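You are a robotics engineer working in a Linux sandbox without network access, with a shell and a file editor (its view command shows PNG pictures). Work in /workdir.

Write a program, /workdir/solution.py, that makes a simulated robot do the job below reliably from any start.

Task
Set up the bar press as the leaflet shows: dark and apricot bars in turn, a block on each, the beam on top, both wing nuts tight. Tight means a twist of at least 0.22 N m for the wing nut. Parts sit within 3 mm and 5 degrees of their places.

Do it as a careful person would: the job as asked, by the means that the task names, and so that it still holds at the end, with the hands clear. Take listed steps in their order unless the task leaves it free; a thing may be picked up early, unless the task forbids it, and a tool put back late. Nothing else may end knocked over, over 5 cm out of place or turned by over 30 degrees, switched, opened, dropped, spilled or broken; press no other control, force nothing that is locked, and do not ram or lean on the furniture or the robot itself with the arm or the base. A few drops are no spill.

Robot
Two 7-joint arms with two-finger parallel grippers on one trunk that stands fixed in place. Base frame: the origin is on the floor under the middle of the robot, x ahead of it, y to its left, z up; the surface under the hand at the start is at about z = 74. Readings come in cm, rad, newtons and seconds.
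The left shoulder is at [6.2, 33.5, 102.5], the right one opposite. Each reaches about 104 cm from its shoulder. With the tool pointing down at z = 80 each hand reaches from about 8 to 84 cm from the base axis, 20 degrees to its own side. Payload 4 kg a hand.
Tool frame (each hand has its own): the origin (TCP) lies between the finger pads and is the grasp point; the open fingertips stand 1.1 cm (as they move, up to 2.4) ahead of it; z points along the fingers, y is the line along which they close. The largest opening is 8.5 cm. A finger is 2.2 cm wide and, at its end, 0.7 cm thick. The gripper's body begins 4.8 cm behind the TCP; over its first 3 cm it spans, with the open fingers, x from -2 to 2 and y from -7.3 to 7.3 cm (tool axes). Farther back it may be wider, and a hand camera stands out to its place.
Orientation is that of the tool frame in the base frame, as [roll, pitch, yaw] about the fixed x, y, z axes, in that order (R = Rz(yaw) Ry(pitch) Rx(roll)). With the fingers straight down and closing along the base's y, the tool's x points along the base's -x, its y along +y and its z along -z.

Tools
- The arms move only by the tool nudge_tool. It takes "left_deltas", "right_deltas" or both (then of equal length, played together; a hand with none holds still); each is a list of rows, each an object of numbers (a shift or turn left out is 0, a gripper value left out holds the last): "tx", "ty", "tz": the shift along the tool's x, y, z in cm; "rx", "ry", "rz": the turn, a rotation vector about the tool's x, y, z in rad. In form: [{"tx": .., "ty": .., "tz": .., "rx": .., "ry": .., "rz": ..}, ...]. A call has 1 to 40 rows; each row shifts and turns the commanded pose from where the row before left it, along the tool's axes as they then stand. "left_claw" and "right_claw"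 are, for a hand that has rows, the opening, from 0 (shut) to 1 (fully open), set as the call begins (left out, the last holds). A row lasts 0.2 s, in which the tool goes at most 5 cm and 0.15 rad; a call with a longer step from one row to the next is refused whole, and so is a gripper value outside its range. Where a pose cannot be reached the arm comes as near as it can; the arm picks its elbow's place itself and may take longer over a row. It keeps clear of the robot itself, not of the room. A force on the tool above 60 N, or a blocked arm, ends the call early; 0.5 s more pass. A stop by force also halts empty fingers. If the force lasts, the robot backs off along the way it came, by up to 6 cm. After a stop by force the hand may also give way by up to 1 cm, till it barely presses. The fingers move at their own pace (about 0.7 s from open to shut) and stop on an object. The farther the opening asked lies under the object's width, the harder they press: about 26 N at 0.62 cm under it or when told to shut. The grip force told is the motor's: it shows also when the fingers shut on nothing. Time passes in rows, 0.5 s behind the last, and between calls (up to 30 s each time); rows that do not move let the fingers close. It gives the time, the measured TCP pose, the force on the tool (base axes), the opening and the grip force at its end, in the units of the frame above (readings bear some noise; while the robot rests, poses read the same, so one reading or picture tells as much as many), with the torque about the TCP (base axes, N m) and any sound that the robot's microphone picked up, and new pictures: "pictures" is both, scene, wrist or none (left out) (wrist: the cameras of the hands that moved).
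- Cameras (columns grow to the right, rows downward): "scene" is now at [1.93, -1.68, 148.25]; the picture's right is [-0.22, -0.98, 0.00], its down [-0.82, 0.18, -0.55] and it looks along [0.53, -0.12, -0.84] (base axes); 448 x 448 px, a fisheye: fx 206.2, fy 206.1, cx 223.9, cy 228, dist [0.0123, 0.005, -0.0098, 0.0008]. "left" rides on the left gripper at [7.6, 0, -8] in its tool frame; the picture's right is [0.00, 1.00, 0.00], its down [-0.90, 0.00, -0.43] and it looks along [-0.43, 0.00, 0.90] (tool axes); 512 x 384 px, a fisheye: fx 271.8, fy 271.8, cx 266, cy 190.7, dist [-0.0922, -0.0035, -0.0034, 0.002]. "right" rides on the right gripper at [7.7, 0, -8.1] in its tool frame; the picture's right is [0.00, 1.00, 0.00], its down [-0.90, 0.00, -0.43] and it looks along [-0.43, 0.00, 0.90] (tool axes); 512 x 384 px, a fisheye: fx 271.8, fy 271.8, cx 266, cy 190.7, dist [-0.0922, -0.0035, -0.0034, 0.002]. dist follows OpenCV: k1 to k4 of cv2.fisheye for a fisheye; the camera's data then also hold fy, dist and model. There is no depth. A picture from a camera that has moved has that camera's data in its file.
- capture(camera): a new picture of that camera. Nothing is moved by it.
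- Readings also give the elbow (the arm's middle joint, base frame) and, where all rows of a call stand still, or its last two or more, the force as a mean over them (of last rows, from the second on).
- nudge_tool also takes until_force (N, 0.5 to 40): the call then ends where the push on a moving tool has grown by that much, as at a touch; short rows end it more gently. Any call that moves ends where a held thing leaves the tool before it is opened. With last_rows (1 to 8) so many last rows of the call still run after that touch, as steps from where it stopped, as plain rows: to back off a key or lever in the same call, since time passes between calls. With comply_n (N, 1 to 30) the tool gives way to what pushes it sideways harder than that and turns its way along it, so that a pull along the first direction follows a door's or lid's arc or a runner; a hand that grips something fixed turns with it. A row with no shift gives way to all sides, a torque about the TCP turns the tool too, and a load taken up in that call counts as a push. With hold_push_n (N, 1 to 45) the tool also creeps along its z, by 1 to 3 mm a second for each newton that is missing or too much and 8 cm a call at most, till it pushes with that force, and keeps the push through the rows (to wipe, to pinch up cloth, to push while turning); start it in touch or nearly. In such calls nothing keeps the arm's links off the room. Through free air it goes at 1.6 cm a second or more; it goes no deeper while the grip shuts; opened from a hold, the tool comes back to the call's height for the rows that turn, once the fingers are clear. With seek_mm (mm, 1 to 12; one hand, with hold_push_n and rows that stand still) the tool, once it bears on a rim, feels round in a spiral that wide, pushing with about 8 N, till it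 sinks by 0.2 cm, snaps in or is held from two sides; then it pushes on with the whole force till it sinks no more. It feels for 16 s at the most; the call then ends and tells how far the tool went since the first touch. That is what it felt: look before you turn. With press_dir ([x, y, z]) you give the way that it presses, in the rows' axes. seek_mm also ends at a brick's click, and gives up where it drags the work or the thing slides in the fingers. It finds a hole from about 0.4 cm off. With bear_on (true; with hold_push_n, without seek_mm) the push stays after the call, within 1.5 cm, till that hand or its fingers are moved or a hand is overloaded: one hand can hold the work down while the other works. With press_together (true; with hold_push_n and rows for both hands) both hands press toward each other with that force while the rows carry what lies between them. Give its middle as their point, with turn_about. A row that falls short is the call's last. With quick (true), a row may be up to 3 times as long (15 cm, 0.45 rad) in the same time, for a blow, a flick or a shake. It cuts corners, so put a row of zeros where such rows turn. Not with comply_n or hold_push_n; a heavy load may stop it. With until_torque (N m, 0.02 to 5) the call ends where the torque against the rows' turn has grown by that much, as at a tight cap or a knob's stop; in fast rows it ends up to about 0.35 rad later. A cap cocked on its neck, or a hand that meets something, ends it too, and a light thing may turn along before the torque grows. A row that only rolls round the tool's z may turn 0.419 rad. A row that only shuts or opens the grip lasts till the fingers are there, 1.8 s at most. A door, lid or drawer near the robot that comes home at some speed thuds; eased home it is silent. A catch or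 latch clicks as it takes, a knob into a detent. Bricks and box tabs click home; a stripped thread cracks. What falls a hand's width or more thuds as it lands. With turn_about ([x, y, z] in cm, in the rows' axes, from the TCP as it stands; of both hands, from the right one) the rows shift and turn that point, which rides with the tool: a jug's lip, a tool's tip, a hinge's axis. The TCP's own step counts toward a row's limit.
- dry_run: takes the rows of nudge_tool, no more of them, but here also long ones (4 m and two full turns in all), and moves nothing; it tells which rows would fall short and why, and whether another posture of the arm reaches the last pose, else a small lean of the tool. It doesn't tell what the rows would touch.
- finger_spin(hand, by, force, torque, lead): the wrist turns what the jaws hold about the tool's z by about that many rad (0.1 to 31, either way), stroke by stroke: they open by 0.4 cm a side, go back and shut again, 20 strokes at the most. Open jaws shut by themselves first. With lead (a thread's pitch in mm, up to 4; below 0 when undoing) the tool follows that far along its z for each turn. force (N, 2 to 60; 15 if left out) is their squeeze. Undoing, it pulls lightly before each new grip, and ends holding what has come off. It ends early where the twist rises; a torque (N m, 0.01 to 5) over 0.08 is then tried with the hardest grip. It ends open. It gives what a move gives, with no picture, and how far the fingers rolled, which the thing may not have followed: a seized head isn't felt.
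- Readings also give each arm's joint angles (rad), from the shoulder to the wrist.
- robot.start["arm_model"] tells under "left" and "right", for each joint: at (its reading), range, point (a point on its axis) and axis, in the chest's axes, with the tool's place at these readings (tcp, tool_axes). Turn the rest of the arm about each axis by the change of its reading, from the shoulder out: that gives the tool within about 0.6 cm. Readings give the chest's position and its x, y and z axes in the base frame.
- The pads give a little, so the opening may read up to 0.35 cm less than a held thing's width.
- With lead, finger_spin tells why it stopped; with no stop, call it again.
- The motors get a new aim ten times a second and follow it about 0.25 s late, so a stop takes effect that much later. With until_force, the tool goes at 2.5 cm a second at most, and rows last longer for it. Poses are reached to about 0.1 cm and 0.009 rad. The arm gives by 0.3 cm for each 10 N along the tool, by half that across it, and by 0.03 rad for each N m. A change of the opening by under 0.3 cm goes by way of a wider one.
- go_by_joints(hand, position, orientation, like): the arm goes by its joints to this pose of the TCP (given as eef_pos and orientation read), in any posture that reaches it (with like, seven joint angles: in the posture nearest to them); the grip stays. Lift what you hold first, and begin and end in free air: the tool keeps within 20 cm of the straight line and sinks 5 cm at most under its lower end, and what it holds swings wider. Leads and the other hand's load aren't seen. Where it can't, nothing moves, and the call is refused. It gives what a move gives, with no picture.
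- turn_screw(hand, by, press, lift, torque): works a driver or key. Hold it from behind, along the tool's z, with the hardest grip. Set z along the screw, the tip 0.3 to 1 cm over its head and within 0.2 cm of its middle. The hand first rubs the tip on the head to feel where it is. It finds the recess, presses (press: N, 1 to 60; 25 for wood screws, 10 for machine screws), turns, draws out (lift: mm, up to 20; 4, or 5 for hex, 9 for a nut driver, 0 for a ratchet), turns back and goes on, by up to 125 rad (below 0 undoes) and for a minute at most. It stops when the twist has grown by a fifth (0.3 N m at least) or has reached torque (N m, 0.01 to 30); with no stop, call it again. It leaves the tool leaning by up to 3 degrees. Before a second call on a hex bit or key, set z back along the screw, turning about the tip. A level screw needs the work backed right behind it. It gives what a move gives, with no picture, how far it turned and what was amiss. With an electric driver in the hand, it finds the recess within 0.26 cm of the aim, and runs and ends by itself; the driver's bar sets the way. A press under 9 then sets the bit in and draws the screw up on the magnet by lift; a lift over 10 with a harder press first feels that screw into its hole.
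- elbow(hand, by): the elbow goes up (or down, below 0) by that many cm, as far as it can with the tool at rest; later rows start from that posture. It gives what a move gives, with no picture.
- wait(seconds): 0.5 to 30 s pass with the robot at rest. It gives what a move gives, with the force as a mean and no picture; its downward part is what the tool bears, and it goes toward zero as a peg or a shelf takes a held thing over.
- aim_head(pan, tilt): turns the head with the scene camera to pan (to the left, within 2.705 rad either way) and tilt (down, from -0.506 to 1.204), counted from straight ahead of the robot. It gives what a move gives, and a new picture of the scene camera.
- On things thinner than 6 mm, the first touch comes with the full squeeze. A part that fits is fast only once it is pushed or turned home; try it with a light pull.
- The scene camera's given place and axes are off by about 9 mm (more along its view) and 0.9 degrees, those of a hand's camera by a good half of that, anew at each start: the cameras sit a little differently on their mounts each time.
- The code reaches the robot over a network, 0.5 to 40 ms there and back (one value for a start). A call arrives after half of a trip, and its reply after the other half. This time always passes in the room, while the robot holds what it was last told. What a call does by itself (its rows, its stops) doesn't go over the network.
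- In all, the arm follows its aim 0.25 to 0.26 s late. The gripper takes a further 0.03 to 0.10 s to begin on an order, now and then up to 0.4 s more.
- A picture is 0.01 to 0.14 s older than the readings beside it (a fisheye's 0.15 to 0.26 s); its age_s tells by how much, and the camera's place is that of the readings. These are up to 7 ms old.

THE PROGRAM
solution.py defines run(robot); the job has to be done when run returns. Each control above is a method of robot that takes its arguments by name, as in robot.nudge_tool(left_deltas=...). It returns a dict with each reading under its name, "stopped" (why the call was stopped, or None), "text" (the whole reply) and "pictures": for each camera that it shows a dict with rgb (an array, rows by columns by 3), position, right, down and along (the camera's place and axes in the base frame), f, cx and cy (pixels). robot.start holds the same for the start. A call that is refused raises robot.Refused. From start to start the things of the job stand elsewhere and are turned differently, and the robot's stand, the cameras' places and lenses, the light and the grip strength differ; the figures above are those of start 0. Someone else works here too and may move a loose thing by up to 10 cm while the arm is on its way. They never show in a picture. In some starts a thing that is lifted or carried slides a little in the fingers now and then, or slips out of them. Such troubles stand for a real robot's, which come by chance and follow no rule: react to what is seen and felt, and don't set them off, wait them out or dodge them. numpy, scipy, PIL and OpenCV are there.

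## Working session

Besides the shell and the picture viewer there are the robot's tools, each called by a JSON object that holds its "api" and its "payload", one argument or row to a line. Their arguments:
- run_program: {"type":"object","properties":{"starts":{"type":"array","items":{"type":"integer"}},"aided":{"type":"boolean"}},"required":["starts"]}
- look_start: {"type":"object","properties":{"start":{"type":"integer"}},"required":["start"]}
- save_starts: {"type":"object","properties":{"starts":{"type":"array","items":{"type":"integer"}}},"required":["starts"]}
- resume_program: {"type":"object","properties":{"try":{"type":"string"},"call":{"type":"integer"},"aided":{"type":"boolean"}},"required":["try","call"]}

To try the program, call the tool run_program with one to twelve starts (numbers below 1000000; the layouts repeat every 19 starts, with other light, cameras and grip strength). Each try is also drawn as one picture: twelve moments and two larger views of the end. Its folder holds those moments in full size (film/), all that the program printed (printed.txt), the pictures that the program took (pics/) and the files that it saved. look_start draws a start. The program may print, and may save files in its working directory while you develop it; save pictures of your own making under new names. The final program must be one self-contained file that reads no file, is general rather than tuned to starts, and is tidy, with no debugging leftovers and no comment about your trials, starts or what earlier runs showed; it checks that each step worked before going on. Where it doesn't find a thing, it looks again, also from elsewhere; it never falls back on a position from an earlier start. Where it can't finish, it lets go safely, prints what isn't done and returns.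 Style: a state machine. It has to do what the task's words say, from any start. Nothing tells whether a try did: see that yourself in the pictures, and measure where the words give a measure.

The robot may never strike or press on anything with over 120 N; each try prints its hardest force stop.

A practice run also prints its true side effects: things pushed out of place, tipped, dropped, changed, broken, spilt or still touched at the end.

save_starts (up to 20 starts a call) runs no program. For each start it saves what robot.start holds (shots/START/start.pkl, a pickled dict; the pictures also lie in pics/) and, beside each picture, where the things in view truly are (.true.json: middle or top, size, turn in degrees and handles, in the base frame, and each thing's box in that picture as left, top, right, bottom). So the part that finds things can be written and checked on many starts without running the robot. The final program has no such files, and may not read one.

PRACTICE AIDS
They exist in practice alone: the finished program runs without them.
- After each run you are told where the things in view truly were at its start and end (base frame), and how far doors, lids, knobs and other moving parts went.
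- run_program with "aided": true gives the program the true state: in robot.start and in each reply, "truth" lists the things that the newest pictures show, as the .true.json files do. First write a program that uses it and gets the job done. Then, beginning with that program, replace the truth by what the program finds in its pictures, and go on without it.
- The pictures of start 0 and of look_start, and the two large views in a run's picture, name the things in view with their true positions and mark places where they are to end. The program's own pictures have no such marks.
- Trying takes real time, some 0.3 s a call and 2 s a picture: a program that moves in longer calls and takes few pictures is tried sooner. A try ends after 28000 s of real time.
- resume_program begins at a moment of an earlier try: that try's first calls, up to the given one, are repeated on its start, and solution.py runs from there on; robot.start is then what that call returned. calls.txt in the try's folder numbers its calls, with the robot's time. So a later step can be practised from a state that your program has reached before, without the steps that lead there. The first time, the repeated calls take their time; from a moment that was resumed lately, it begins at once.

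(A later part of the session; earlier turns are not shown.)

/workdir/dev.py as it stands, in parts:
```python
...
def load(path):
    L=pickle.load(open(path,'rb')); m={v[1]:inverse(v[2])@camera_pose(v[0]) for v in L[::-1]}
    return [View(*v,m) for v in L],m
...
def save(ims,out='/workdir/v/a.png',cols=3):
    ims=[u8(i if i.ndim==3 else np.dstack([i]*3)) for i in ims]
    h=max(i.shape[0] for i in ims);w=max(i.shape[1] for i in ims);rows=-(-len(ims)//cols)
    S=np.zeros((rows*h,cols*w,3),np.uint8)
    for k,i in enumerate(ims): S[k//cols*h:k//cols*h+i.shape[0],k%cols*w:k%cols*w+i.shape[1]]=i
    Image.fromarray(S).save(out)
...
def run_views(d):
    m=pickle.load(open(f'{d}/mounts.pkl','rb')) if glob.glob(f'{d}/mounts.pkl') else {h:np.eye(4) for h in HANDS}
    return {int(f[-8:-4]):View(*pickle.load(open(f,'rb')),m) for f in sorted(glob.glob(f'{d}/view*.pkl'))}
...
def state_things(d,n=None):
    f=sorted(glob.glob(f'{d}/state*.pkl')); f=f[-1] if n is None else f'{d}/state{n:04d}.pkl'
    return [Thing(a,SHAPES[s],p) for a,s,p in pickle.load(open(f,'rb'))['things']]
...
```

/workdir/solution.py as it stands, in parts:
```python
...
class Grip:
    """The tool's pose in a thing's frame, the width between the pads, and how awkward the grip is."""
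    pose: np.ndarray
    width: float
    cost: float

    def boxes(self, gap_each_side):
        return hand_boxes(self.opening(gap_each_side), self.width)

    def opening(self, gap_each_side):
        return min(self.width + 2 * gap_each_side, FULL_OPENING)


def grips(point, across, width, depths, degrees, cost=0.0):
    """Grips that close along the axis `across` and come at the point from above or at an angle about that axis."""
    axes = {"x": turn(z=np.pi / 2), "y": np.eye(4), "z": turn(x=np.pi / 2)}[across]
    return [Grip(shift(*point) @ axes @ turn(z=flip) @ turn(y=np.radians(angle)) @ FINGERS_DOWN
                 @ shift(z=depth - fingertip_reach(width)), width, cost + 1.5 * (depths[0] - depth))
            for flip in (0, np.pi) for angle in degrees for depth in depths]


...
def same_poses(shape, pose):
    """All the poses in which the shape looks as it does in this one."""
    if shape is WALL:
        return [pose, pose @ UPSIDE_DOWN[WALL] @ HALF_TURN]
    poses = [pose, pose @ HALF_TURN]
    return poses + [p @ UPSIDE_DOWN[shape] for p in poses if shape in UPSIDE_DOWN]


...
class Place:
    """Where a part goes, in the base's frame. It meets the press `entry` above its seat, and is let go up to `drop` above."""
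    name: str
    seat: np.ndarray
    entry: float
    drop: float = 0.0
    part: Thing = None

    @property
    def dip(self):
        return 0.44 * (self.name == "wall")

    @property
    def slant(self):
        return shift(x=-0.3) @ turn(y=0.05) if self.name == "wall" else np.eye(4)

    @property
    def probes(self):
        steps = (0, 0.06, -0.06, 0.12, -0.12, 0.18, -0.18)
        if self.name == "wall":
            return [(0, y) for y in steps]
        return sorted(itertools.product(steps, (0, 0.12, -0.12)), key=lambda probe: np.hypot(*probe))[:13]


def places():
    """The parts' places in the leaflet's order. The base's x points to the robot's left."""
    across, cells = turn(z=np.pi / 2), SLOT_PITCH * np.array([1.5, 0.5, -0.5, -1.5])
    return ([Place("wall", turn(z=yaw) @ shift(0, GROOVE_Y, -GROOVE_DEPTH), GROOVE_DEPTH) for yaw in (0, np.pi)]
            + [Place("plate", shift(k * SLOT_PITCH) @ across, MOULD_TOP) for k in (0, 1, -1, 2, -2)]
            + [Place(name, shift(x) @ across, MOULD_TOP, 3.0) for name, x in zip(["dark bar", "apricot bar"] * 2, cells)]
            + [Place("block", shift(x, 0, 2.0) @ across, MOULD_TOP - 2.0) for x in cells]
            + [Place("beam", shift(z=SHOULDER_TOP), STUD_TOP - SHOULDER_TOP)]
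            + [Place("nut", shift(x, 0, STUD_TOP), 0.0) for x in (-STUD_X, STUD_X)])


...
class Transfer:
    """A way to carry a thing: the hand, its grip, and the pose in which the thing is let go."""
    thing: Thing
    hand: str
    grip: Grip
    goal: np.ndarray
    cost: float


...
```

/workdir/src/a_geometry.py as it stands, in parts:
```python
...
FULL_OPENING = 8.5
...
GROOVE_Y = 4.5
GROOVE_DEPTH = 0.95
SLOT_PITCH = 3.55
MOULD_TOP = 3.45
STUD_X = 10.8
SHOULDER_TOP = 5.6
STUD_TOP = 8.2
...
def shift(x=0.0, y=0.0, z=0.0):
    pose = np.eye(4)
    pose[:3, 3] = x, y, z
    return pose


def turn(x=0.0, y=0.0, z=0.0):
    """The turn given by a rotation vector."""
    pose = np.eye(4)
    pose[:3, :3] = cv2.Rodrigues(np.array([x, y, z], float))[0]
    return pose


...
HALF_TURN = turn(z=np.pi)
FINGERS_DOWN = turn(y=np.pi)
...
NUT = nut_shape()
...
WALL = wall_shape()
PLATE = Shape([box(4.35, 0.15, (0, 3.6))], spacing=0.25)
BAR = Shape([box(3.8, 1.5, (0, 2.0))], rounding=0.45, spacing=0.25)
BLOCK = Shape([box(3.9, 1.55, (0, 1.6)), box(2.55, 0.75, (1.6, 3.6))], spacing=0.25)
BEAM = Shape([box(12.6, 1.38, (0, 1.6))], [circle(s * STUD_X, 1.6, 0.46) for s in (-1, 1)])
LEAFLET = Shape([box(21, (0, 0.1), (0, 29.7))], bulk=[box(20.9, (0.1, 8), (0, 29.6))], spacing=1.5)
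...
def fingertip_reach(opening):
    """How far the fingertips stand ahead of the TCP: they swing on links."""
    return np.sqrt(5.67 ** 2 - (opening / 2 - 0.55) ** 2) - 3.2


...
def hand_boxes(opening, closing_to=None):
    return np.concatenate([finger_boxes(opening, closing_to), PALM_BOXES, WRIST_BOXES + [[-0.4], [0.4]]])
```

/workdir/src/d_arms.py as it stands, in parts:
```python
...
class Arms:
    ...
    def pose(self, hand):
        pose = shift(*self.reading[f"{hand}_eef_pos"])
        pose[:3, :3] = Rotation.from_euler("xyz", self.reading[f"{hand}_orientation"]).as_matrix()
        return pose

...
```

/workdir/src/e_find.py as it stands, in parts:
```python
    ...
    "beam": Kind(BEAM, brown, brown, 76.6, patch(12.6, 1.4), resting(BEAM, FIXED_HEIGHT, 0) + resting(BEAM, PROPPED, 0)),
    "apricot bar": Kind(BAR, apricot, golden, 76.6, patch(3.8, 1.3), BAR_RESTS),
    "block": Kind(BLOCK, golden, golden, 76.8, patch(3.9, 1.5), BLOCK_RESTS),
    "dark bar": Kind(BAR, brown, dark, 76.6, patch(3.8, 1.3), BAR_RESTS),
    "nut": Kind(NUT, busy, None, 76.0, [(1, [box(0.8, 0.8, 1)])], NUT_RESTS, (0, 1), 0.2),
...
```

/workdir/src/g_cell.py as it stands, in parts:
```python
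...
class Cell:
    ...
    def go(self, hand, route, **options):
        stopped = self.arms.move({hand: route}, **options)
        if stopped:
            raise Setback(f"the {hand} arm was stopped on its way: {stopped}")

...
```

```bash
cd /workdir; tail -n +9 runs/027_start16/log.txt | cut -c1-170; echo; tail -n +9 runs/027_start13/log.txt | cut -c1-170 | head -120
```

```text
[120s #44] inspect beam right [(0.9, array([0.96, 0.66]))]
[120s #44]   matches [np.float64(0.9625984251968503), np.float64(0.9625984251968503)]
[120s #44]   moved by [-0.02  0.05  0.  ] tilt 0.0
[126s #47]   hover right 0.004 [ 0.   -0.    2.71] 0.882 [ 0.   -0.01  0.  ] 0.607 4.24
[129s #49]   at grip [-0.01 -0.08  0.18] [0.6 0.3 0.5]
[130s #50]   closed [-0.01 -0.08  0.16] [0.  0.2 1.1] 2.8 20.9
[132s #51]   lifted [0.3 0.2 0. ] 2.8
[135s #54]   load 0.855 [-0.    0.08 -0.03] [-0.    0.14  0.92]
[135s #54]   base 0.988 [-0.2  -0.03  0.  ] 1.269
[141s #59]   settled (0, 0) [-0.1  -0.26 28.93] [ 3. -5.  2.] [ 0.6  0.  -1. ] [-0.02  0.03  0.  ] False
[142s #60]   entered [ 0.15  0.05 21.53] [ 3. -3.  2.] [ 0.3 -0.2 -0.3] [-0.01  0.03  0.05] False
[146s #61]   seated [0.48 0.49 0.43] [ 3. -5. -0.] [-0.3  0.  -0.1] [ 0.02 -0.07 -0.02] True
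[161s #70] inspect nut left [(0.24, array([0.44, 0.16, 0.22, 0.34, 0.15, 0.14, 0.36, 0.23, 0.23, 0.39, 0.26, 0.27, 0.74, 0.26, 0.28, 0.73, 0.29, 0.26, 0.38, 0.26, 0.32, 0
[161s #70]   matches [np.float64(0.7368421052631579), np.float64(0.7368421052631579)]
[161s #70]   moved by [-0.07 -0.04  0.  ] tilt 0.0
[166s #73]   hover left 0.217 [-0.    0.    2.71] 0.513 [-0. -0.  0.] 0.059 3.17
[177s #84]   at grip [-0.04  0.02  0.08] [ 0.7  0.1 -0.1]
[178s #85]   closed [0.01 0.   0.04] [0.7 0.2 0. ] 0.02 17.3
[178s #85] SETBACK the nut is not between the fingers

[113s #43] inspect beam left [(0.83, array([0.94, 0.65]))]
[113s #43]   matches [np.float64(0.9362549800796812), np.float64(0.9362549800796812)]
[113s #43]   moved by [0.03 0.02 0.  ] tilt 0.0
[119s #46]   hover left 0.006 [-0.    0.    2.71] 0.89 [-0.02  0.01  0.  ] 0.688 4.16
[122s #48]   at grip [-0.08 -0.08  0.06] [0.  0.2 0. ]
[123s #49]   closed [-0.09 -0.17 -0.  ] [-2.2  0.2 -0.2] 2.78 36.4
[124s #50]   lifted [ 0.4  0.2 -0.5] 2.78
[128s #53]   load 0.69 [-0.02  0.25 -0.02] [0.   0.02 4.  ]
[128s #53]   base 0.988 [0.09 0.41 0.  ] -1.202
[133s #58]   settled (0, 0) [-0.91 -0.66 29.22] [-4. -0. -0.] [ 0.2  0.6 -1. ] [-0.02 -0.01 -0.02] False
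[135s #59]   entered [-0.42 -0.12 21.42] [-3. -0. -0.] [ 0.6  0.  -0.5] [0.03 0.01 0.01] False
[138s #60]   seated [-0.68 -0.36  0.72] [-3. -3. -0.] [-0.6  0.2  0.6] [ 0.03 -0.14 -0.  ] True
[148s #68] inspect nut left [(0.23, array([0.43, 0.2 , 0.2 , 0.36, 0.21, 0.21, 0.35, 0.22, 0.16, 0.37, 0.18, 0.18, 0.4 , 0.19, 0.17, 0.49, 0.22, 0.19, 0.68, 0.27, 0.24, 0
[148s #68]   matches [np.float64(0.6836734693877551), np.float64(0.6836734693877551)]
[148s #68]   moved by [-0.03  0.01  0.  ] tilt 0.0
[154s #71]   hover left 0.006 [-0.    0.    2.71] 0.655 [-0.01  0.    0.  ] 0.582 3.12
[157s #74]   at grip [-0.01  0.03  0.  ] [-0.5 -0.1  0. ]
[158s #75]   closed [ 0.   -0.   -0.11] [-0.4 -0.4  0.6] 1.81 37.1
[160s #76]   lifted [0.1 0.1 0.2] 1.81
[163s #77] room 2.11 [ 0.67  1.   -0.09  0.73  0.08  1.42  0.84]
[167s #78] room 5.364 [ 0.96  1.07  0.89  0.75 -0.75  1.54 -2.41]
[168s #80]   load 0.453 [-0.01  0.3  -0.01] [-0.   -0.02  0.38]
[168s #80]   base 0.944 [-0.05 -0.64 -0.  ] 0.769
[174s #85]   settled [ 0.61 -0.15  4.61] [ 0. -2.  2.] [ 0.5 -0.4 -0.1] [-0.03  0.02  0.01] False
[176s #86]   touched [ 0.37  0.22 -1.59] [ 2. -1.  2.] [-0.5 -0.1 -1.6] [0.03 0.03 0.01] True
[180s #89]   turned [ 0.1   0.61 -1.99] [0. 5. 0.] [-3.29 -0.31  3.21] [ 0.04 -0.06  0.05] False
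[180s #89] clock: 179.8
left_eef_pos: [56.72, -9.76, 88.55]
left_orientation: [3.138, -0.002, 0.162]
left_wrist_force: [0.3, -3.3, 3.2]
left_ft_torque: [0.06, 0.
[183s #90]   turned [ 0.28  1.07 -2.39] [ 1.  4. -0.] [-0.9   0.19  2.1 ] [ 0.1  -0.01 -0.01] False
[183s #90] clock: 183.1
left_eef_pos: [56.71, -9.78, 88.51]
left_orientation: [-3.14, -0.002, -1.686]
left_wrist_force: [-0.2, -0.9, 2.1]
left_ft_torque: [0.01, 
[186s #91]   turned [ 0.31  0.5  -2.79] [3. 3. 0.] [-3.1  -0.01  2.31] [ 0.01 -0.03  0.01] False
[186s #91] clock: 186.3
left_eef_pos: [56.73, -9.8, 88.47]
left_orientation: [-3.14, 0.0, 2.744]
left_wrist_force: [0.0, -3.1, 2.3]
left_ft_torque: [0.03, 0.01, 
[188s #92] pull True 0.01
[195s #98]   closed [-0.1   0.71 -2.39] [ 1.  6. -0.] [-0.4 -1.1 -0.2] [0.03 0.06 0.  ] False
[200s #99]   turned [ 0.98  1.08 -3.39] [6. 4. 0.] [0.2  3.69 2.61] [0.04 0.04 0.  ] False
[200s #99] 1.79 -3.138 None
[206s #102]   closed [ 0.19  0.51 -3.19] [ 1.  6. -0.] [-0.3 -0.3 -0.1] [-0.02  0.01 -0.02] False
[212s #103]   turned [ 0.74 -0.08 -3.79] [-3.  6. -0.] [-3.9  -0.1   0.41] [0.05 0.14 0.02] False
[212s #103] 1.8 -3.139 None
[218s #106]   closed [ 0.41  0.76 -4.99] [3. 5. 0.] [-1.7 -0.1  0.9] [0.   0.02 0.03] False
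[223s #107]   turned [ 0.86 -0.52 -5.6 ] [-1.  5. -0.] [-1.5  -0.71  2.3 ] [-0.01 -0.03  0.07] False
[223s #107] 1.81 -3.136 None
[229s #110]   closed [ 0.85  0.21 -6.29] [1. 1. 0.] [-0.2 -0.1  0.2] [-0.02 -0.    0.  ] False
[234s #111]   turned [ 1.05 -0.42 -6.7 ] [-1.  5. -0.] [-1.2  -0.11  2.3 ] [ 0.03  0.08 -0.04] False
[234s #111] 1.81 -3.14 None
[241s #116]   closed [ 0.58 -0.01 -6.79] [ 0.  7. -0.] [-1.3 -0.2 -0.8] [ 0.01  0.04 -0.01] False
[246s #117]   turned [ 1.25 -0.12 -7.7 ] [-1.  5. -0.] [ 0.1 -0.4  0.4] [-0.    0.01 -0.01] False
[246s #117] 1.79 3.139 None
[252s #120]   closed [ 0.5   0.45 -8.39] [ 2.  6. -0.] [-0.7 -0.2  0. ] [ 0.   -0.02 -0.  ] False
[258s #121]   turned [ 1.08 -0.44 -9.1 ] [-3.  8. -0.] [-0.2  -0.01  2.7 ] [0.05 0.03 0.05] False
[258s #121] 1.79 -3.137 None
[264s #124]   closed [ 0.47  0.02 -9.79] [ 1.  3. -0.] [-0.2 -0.4 -0.3] [-0.06 -0.03  0.03] False
[269s #125]   turned [  1.05  -0.27 -10.5 ] [-4.  5. -0.] [ 0.  -0.7 -0. ] [ 0.03 -0.02 -0.01] False
[269s #125] 1.76 -3.138 None
[275s #128]   closed [  0.49   0.64 -11.19] [5. 2. 0.] [ 0.7 -0.5  0.2] [0.02 0.01 0.05] False
[280s #129]   turned [  0.95   0.6  -11.79] [-1.  5. -0.] [ 0.   -0.01  2.8 ] [-0.   -0.01 -0.02] False
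[280s #129] 1.67 3.139 None
[287s #134]   closed [  0.49   0.96 -12.59] [ 2.  6. -0.] [ 1.5  0.5 -0. ] [0.02 0.08 0.  ] False
[294s #135]   turned [  0.92   0.42 -13.19] [3. 2. 0.] [-0.49 -0.31  3.6 ] [0.03 0.02 0.05] False
[294s #135] 1.64 3.136 None
[300s #138]   closed [  0.11   0.94 -12.79] [1. 2. 0.] [ 0.4  0.1 -0. ] [ 0.02 -0.02 -0.02] False
[306s #139]   turned [  0.83   1.22 -13.09] [3. 2. 0.] [-0.3 -1.   0.5] [ 0.04 -0.01  0.06] False
[306s #139] 1.65 -3.138 None
[312s #142]   closed [  0.3    0.61 -12.99] [ 1.  2. -0.] [-0.6  0.6  0.3] [-0.01 -0.    0.03] False
[316s #143]   turned [  0.41   1.12 -12.99] [ 2.  2. -0.] [ 0.5 -0.2  0.7] [-0.    0.02 -0.08] True
[316s #143] 1.66 1.246 stopped in row 5 (left hand): the torque grew by the amount asked; the commanded pose is now the measured one
[318s #144]   tighten [  0.42   1.15 -13.09] [ 3.  2. -0.] [0.4 0.4 0.5] [-0.07  0.03  0.09] False
[318s #144] 1.66 0.044 None
[319s #145]   tighten [  0.44   1.15 -12.99] [ 3.  2. -0.] [ 0.3 -1.1  0.2] [-0.02  0.08  0.2 ] False
[319s #145] 1.68 0.047 None
[320s #146]   tighten [  0.34   1.21 -12.99] [ 2.  2. -0.] [-0.   0.5 -0.3] [ 0.   -0.04  0.14] False
[320s #146] 1.68 0.047 None
[322s #147]   tighten [  0.36   1.31 -13.09] [ 2.  2. -0.] [-0.1   0.79  2.  ] [-0.01  0.01  0.26] False
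[322s #147] 1.68 0.049 None
[323s #148]   tighten [  0.39   1.26 -12.99] [ 4.  1. -0.] [1.1  3.6  0.11] [-0.01 -0.08  0.26] False
[323s #148] 1.68 0.045 None
[325s #149]   tighten [  0.54   1.26 -12.99] [ 8. -0. -0.] [2.3 3.1 1.6] [-0.03 -0.04  0.39] False
[325s #149] 1.7 0.05 None
[333s #157] inspect nut left [(0.23, array([0.4 , 0.2 , 0.21, 0.46, 0.25, 0.25, 0.68, 0.19, 0.27, 0.46, 0.22, 0.34, 0.4 , 0.21, 0.26, 0.38, 0.21, 0.19, 0.35, 0.21, 0.15, 
[333s #157]   matches [np.float64(0.6862068965517242), np.float64(0.6827586206896552)]
[333s #157]   moved by [-0.03  0.04  0.  ] tilt 0.0
[338s #160]   hover left 0.088 [-0.    0.    2.71] 0.705 [ 0.01 -0.01  0.  ] 0.755 3.11
[348s #169]   at grip [-0.    0.09  0.  ] [-0.6  0.6  0.6]
[349s #170]   closed [-0.    0.09 -0.02] [-0.7  0.3  1.8] 1.8 36.7
[351s #171]   lifted [ 0.4  0.7 -0.4] 1.8
[354s #172] room 1.346 [ 0.82  0.79  0.81  1.37 -0.58  1.22  1.6 ]
[359s #173] room 5.35 [ 1.02  1.17  1.59  1.37 -1.18  1.66 -2.4 ]
[360s #175]   load 0.558 [-0.01  0.32 -0.01] [-0.   -0.    0.78]
[360s #175]   base 0.871 [-0.04  0.06  0.  ] -3.612
[365s #180]   settled [-0.58 -0.05  3.92] [-1. -1.  1.] [ 0.  -0.8 -0.2] [-0.01 -0.01  0.01] False
[367s #181]   touched [-1.29 -0.64 -0.38] [-1. -1.  1.] [-0.1 -0.4  0.6] [ 0.   -0.01 -0.01] True
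[371s #184]   turned [ 0.81 -0.58 -2.09] [-3. -0. -0.] [2.7  0.01 2.4 ] [-0.01  0.02 -0.01] False
[371s #184] clock: 371.2
left_eef_pos: [56.86, 11.88, 88.49]
left_orientation: [3.138, -0.005, 0.93]
left_wrist_force: [0.0, 2.7, 2.4]
left_ft_torque: [-0.02, -0.
[374s #185]   turned [ 1.22 -0.06 -2.59] [ 1. -2. -0.] [ 4.51 -0.39  2.99] [-0.04 -0.14  0.01] False
[374s #185] clock: 374.5
left_eef_pos: [56.87, 11.92, 88.44]
left_orientation: [-3.138, 0.002, -0.914]
left_wrist_force: [0.4, 4.5, 3.0]
left_ft_torque: [0.14, -0
[378s #186]   turned [ 1.61 -0.62 -2.89] [-2. -2.  0.] [4.31 0.11 3.89] [-0.01 -0.19  0.02] False
[378s #186] clock: 377.7
left_eef_pos: [56.91, 11.91, 88.41]
left_orientation: [3.14, 0.005, -2.771]
left_wrist_force: [-0.1, 4.3, 3.9]
left_ft_torque: [0.19, -0.
```

```bash
cd /workdir; tail -n 42 runs/027_start13/log.txt | cut -c1-170; cat > /tmp/a.py <<'E'
exec(open('/workdir/dev.py').read())
V=run_views('runs/027_start13'); print(list(V)); W=run_views('runs/027_start16'); print(list(W))
n=[t for t in state_things('runs/027_start16') if t.name=='nut']; print([t.middle for t in n])
c=lambda v:cv2.resize(v.rgb[100:340,146:386],None,fx=2,fy=2,interpolation=cv2.INTER_CUBIC)
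ks=[k for k in V if k>70][:6]
save([c(V[k]) for k in ks]+[W[k].rgb for k in list(W)[-3:]],cols=3)
E
OMP_NUM_THREADS=1 python /tmp/a.py
```

```text
left_eef_pos: [56.87, 11.92, 88.44]
left_orientation: [-3.138, 0.002, -0.914]
left_wrist_force: [0.4, 4.5, 3.0]
left_ft_torque: [0.14, -0
[378s #186]   turned [ 1.61 -0.62 -2.89] [-2. -2.  0.] [4.31 0.11 3.89] [-0.01 -0.19  0.02] False
[378s #186] clock: 377.7
left_eef_pos: [56.91, 11.91, 88.41]
left_orientation: [3.14, 0.005, -2.771]
left_wrist_force: [-0.1, 4.3, 3.9]
left_ft_torque: [0.19, -0.
[379s #187] pull True 0.0
[387s #193]   closed [ 0.38 -0.43 -2.69] [-2.  0. -0.] [2.4  0.81 0.1 ] [ 0.03 -0.06 -0.  ] False
[392s #194]   turned [ 1.21 -1.31 -3.49] [-1. -2.  0.] [ 2.91 -1.39  0.89] [-0.1   0.03  0.03] False
[392s #194] 1.68 3.134 None
[398s #197]   closed [-0.09  0.05 -5.48] [ 0. -1. -0.] [ 1.99  1.01 -0.3 ] [ 0.02 -0.03  0.01] False
[403s #198]   turned [ 1.22 -1.96 -5.99] [-7.  2. -0.] [ 1.22 -3.4   2.29] [ 0.   -0.11  0.02] False
[403s #198] 1.67 3.136 None
[410s #201]   closed [-0.8   0.75 -7.68] [ 0. -1. -0.] [ 1.6  -0.19 -0.  ] [ 0.   -0.05 -0.01] False
[415s #202]   turned [ 1.01 -1.96 -8.49] [-7.  2. -0.] [ 3.12 -2.39  3.29] [-0.01 -0.02  0.02] False
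[415s #202] 1.66 3.139 None
[421s #205]   closed [ -0.96   0.74 -10.78] [-0.  1.  0.] [ 1.5  -0.39 -0.5 ] [ 0.   -0.01  0.02] False
[427s #206]   turned [  0.23  -0.98 -11.79] [-5.  1. -0.] [ 2.51 -1.49  1.99] [ 0.01 -0.02  0.02] False
[427s #206] 1.63 -3.14 None
[434s #211]   closed [ -0.93   0.36 -12.48] [-0.  0.  0.] [0.4 1.4 2.2] [-0.02  0.01  0.  ] False
[435s #212]   turned [ -0.73   0.5  -12.48] [1. 2. 0.] [ 0.8 -0.6 -0.5] [ 0.01  0.   -0.02] True
[435s #212] 1.66 0.406 stopped in row 3 (left hand): the torque grew by the amount asked; the commanded pose is now the measured one
[436s #213]   tighten [ -0.6    0.51 -12.48] [1. 2. 0.] [-0.9   0.39  0.5 ] [ 0.03 -0.05  0.02] False
[436s #213] 1.66 0.046 None
[438s #214]   tighten [ -0.63   0.53 -12.48] [1. 2. 0.] [ 0.5 -0.7 -0.4] [ 0.   -0.02  0.03] False
[438s #214] 1.66 0.053 None
[439s #215]   tighten [ -0.6    0.54 -12.48] [0. 2. 0.] [ 1.1   0.31 -0.1 ] [-0.03 -0.02  0.04] False
[439s #215] 1.66 0.046 None
[440s #216]   tighten [ -0.53   0.57 -12.48] [1. 3. 0.] [ 0.  -0.1  0.6] [0.03 0.   0.04] False
[440s #216] 1.66 0.054 None
[442s #217]   tighten [ -0.55   0.73 -12.48] [-1.  3. -0.] [ 0.61 -2.3  -0.61] [ 0.01 -0.    0.07] False
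[442s #217] 1.66 0.047 None
[443s #218]   tighten [ -0.33   0.8  -12.38] [ 1.  3. -0.] [-0.4 -0.6 -0.5] [0.02 0.01 0.06] False
[443s #218] 1.66 0.053 None
[444s #219]   tighten [ -0.33   0.82 -12.38] [ 1.  3. -0.] [ 2.7  -1.19 -0.31] [0.   0.01 0.06] False
[444s #219] 1.66 0.043 None
[446s #220]   tighten [ -0.3    0.82 -12.38] [ 1.  2. -0.] [ 3.   -0.09 -0.11] [-0.01  0.06  0.04] False
[446s #220] 1.66 0.051 None
[4, 5, 8, 9, 12, 13, 16, 17, 21, 24, 27, 31, 34, 37, 40, 43, 46, 53, 65, 68, 71, 80, 88, 97, 115, 133, 154, 157, 160, 175, 183, 192, 210]
[4, 5, 8, 9, 12, 13, 16, 17, 21, 24, 27, 31, 34, 37, 41, 44, 47, 54, 67, 70, 73]
[array([25.04, -1.39, 76.48]), array([ 38.7 , -31.27,  76.48])]
```

View /workdir/v/a.png

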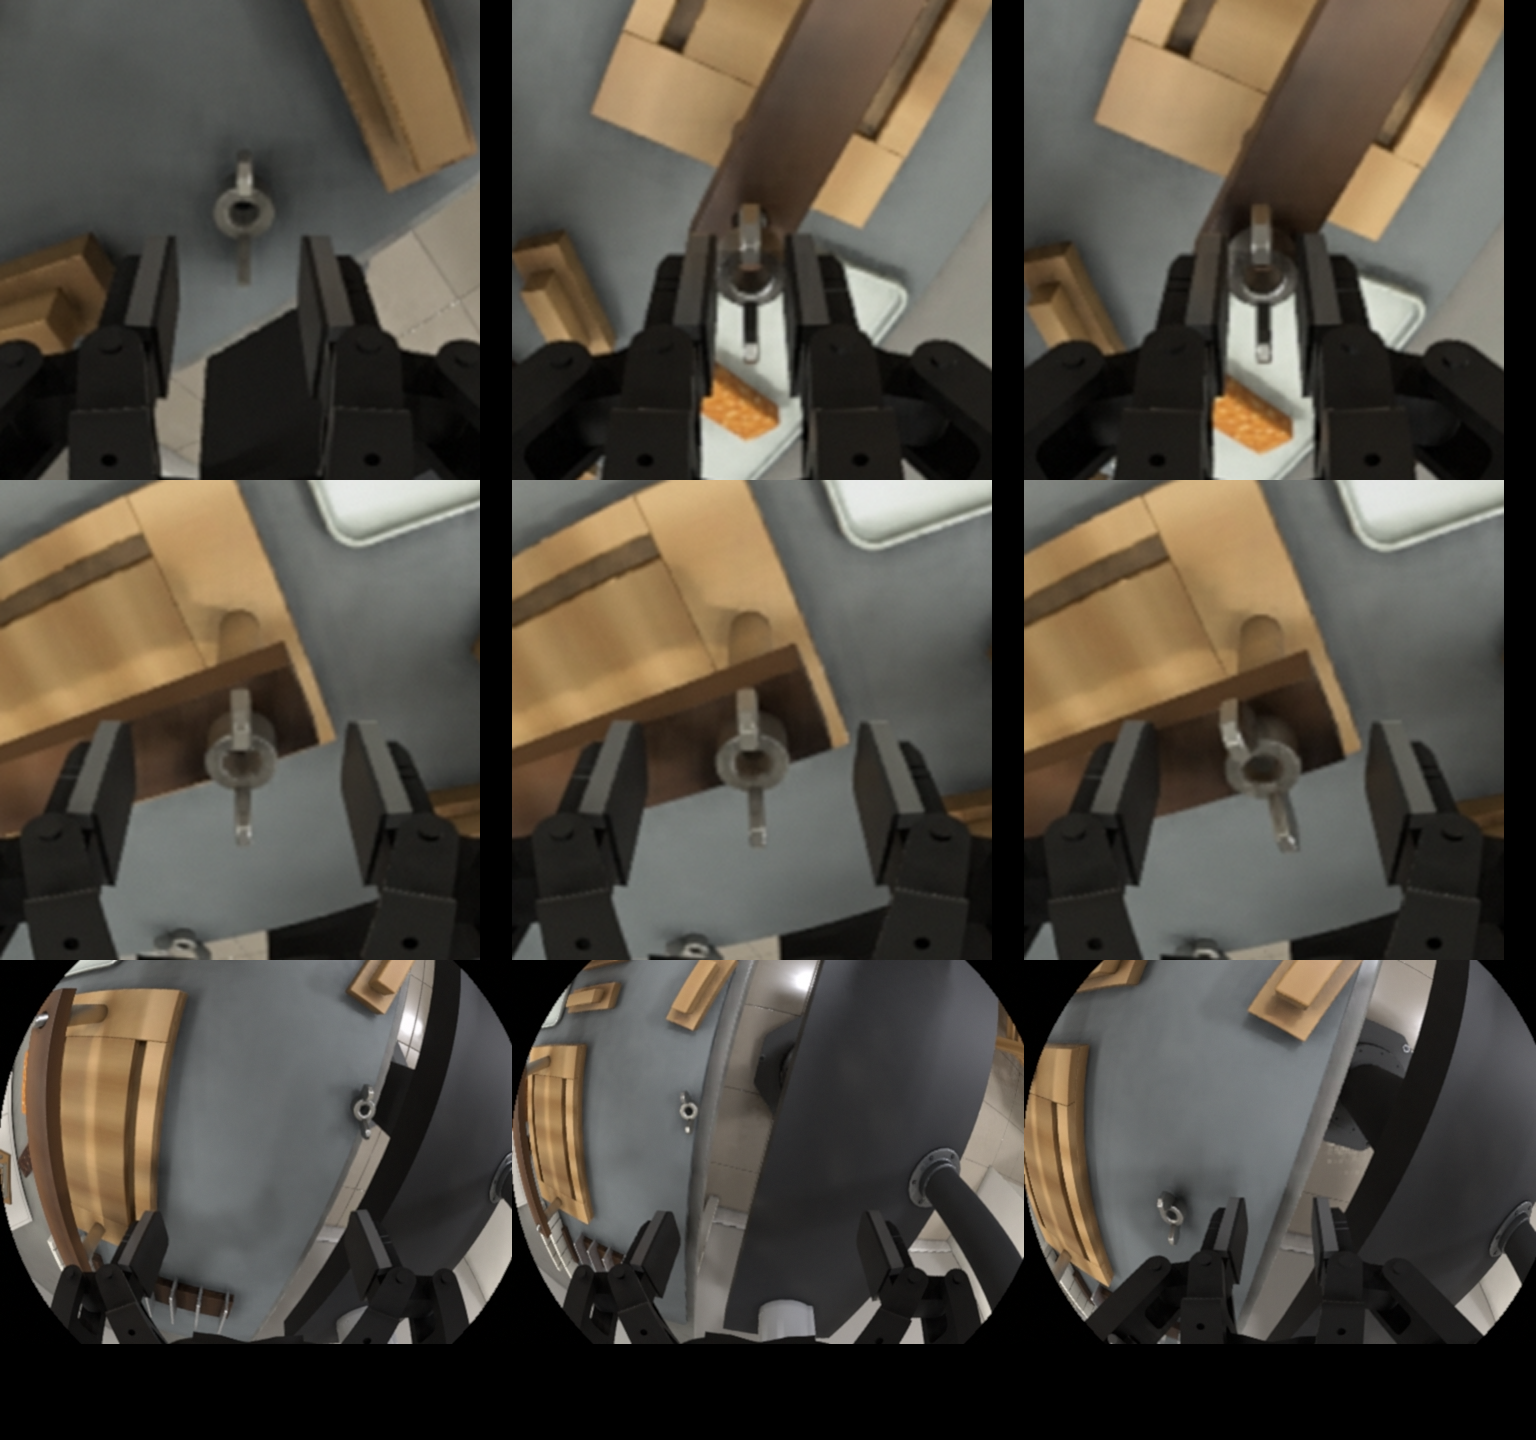

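```bash
cd /workdir
python - <<'E'
import pickle
s=pickle.load(open('/workdir/shots/0/start.pkl','rb')); print(s['arm_model']['left']['range'], s['arm_model']['right']['range'])
E
cp -r src /tmp/src_bak1
cat > src/f_grips.py <<'E'
# ---------------------------------------------------------------- grips and places

@dataclass
class Grip:
    """The tool's pose in a thing's frame, the width between the pads, and how awkward the grip is."""
    pose: np.ndarray
    width: float
    cost: float

    def boxes(self, gap_each_side):
        return hand_boxes(self.opening(gap_each_side), self.width)

    def opening(self, gap_each_side):
        return min(self.width + 2 * gap_each_side, FULL_OPENING)


def grips(point, across, width, depths, degrees, sideways=(0,), cost=0.0):
    """Grips that close along the axis `across` and come at the point from above or at an angle about that axis.

    The fingertips pass the point by one of the `depths`; `sideways` shifts the point along x.
    """
    axes = {"x": turn(z=np.pi / 2), "y": np.eye(4), "z": turn(x=np.pi / 2)}[across]
    return [Grip(shift(x) @ shift(*point) @ axes @ turn(z=flip) @ turn(y=np.radians(angle)) @ FINGERS_DOWN
                 @ shift(z=depth - fingertip_reach(width)), width, cost + 1.5 * (depths[0] - depth) + 0.25 * abs(x))
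            for x in sideways for flip in (0, np.pi) for angle in degrees for depth in depths]


LEANS = (0, -7, 7, -15, 15, -25, 25, -35, 35)
ALL_ROUND = range(-180, 180, 10)
FITTING_GRIPS = {
    WALL: grips((0, 0, 3.3), "y", 1.0, [1.3, 0.7], LEANS),
    PLATE: grips((0, 0, 2.6), "y", 0.3, [1.0, 0.6], LEANS, (0, -2.3, 2.3)),
    BAR: grips((0, 0, 1.5), "y", 3.0, [0.6, 0.3], LEANS, (0, -1.6, 1.6)),
    BLOCK: grips((0, 0, 2.9), "y", 1.6, [1.0, 0.5], LEANS),
    BEAM: grips((0, 0, 0.9), "y", 2.8, [0.65, 0.3], LEANS, (0, -3, 3, -6, 6)),
    NUT: grips((0, 0, 0.7), "y", 1.75, [0.45], [0]),
}
OTHER_GRIPS = {
    WALL: grips((0, 0, 2.2), "z", 4.4, [0.3], ALL_ROUND, (0, -4, 4)),
    PLATE: grips((0, 0, 1.8), "z", 3.6, [0.8, 0.05], ALL_ROUND, (0, -3, 3)),
    BAR: grips((0, 0, 1), "x", 7.6, [0.5, 0.1], ALL_ROUND, cost=0.5)
    + grips((0, 0, 1), "y", 3.0, [0.5, 0.1], ALL_ROUND, (0, -2, 2)) + grips((0, 0, 1), "z", 2.0, [0.5, 0], ALL_ROUND, (0, -2, 2)),
    BLOCK: grips((0, 0, 0.9), "x", 7.8, [0.5, 0.1], ALL_ROUND, cost=0.7) + grips((0, 0, 2.9), "x", 5.1, [0.5, 0.1], ALL_ROUND)
    + grips((0, 0, 1.8), "z", 3.6, [0.5, 0.1], ALL_ROUND, cost=0.5) + grips((0, 0, 0.9), "y", 3.1, [0.5, 0.1], ALL_ROUND, cost=0.3),
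    BEAM: grips((0, 0, 0.8), "z", 1.6, [0.6], ALL_ROUND, (0, -5, 5)),
    NUT: grips((0, 0, 1.5), "x", 4.24, [0.6, 0.3, 0.0], ALL_ROUND) + grips((0, 0, 0.7), "y", 1.75, [0.3], LEANS),
}
UPSIDE_DOWN = {shape: shift(z=shape.high[2]) @ turn(x=np.pi) for shape in (WALL, PLATE, BAR, BEAM)}


def same_poses(shape, pose):
    """All the poses in which the shape looks as it does in this one."""
    if shape is WALL:
        return [pose, pose @ UPSIDE_DOWN[WALL] @ HALF_TURN]
    poses = [pose, pose @ HALF_TURN]
    return poses + [p @ UPSIDE_DOWN[shape] for p in poses if shape in UPSIDE_DOWN]


def right_way_up(thing):
    """The thing in the one of its like poses that is most upright."""
    return replace(thing, pose=max(same_poses(thing.shape, thing.pose), key=lambda pose: round(pose[2, 2], 3)))


@dataclass(eq=False)
class Place:
    """Where a part goes, in the base's frame. It meets the press `entry` above its seat, and is let go up to `drop` above."""
    name: str
    seat: np.ndarray
    entry: float
    drop: float = 0.0
    part: Thing = None

    @property
    def dip(self):
        return 0.44 * (self.name == "wall")

    @property
    def slant(self):
        return shift(x=-0.3) @ turn(y=0.05) if self.name == "wall" else np.eye(4)

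    @property
    def probes(self):
        steps = (0, 0.06, -0.06, 0.12, -0.12, 0.18, -0.18)
        if self.name == "wall":
            return [(0, y) for y in steps]
        return sorted(itertools.product(steps, (0, 0.12, -0.12)), key=lambda probe: np.hypot(*probe))[:9]


def places():
    """The parts' places in the leaflet's order. The base's x points to the robot's left."""
    across, cells = turn(z=np.pi / 2), SLOT_PITCH * np.array([1.5, 0.5, -0.5, -1.5])
    return ([Place("wall", turn(z=yaw) @ shift(0, GROOVE_Y, -GROOVE_DEPTH), GROOVE_DEPTH) for yaw in (0, np.pi)]
            + [Place("plate", shift(k * SLOT_PITCH) @ across, MOULD_TOP) for k in (0, 1, -1, 2, -2)]
            + [Place(name, shift(x) @ across, MOULD_TOP, 3.0) for name, x in zip(["dark bar", "apricot bar"] * 2, cells)]
            + [Place("block", shift(x, 0, 2.0) @ across, MOULD_TOP - 2.0) for x in cells]
            + [Place("beam", shift(z=SHOULDER_TOP), STUD_TOP - SHOULDER_TOP)]
            + [Place("nut", shift(x, 0, SHOULDER_TOP + 1.6), STUD_TOP - SHOULDER_TOP - 1.6) for x in (-STUD_X, STUD_X)])


@dataclass
class Transfer:
    """A way to carry a thing: the hand, its grip, and the pose in which the thing is let go."""
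    thing: Thing
    hand: str
    grip: Grip
    goal: np.ndarray
    cost: float
E
sed -i 's/BLOCK = Shape(\[box(3.9, 1.55, (0, 1.6)), box(2.55, 0.75,/BLOCK = Shape([box(3.9, 1.55, (0, 1.6)), box(2.55, 0.8,/; s/BEAM = Shape(\[box(12.6, 1.38,/BEAM = Shape([box(12.6, 1.4,/' src/a_geometry.py; grep -n "^BLOCK\|^BEAM" src/a_geometry.py
```

```text
[[-3.05433, 3.05433], [-2.19911, 2.19911], [-3.05433, 3.05433], [0.03491, 2.53073], [-3.05433, 3.05433], [-2.04204, 2.04204], [-3.05433, 3.05433]] [[-3.05433, 3.05433], [-2.19911, 2.19911], [-3.05433, 3.05433], [0.03491, 2.53073], [-3.05433, 3.05433], [-2.04204, 2.04204], [-3.05433, 3.05433]]
192:BLOCK = Shape([box(3.9, 1.55, (0, 1.6)), box(2.55, 0.8, (1.6, 3.6))], spacing=0.25)
193:BEAM = Shape([box(12.6, 1.4, (0, 1.6))], [circle(s * STUD_X, 1.6, 0.46) for s in (-1, 1)])
```

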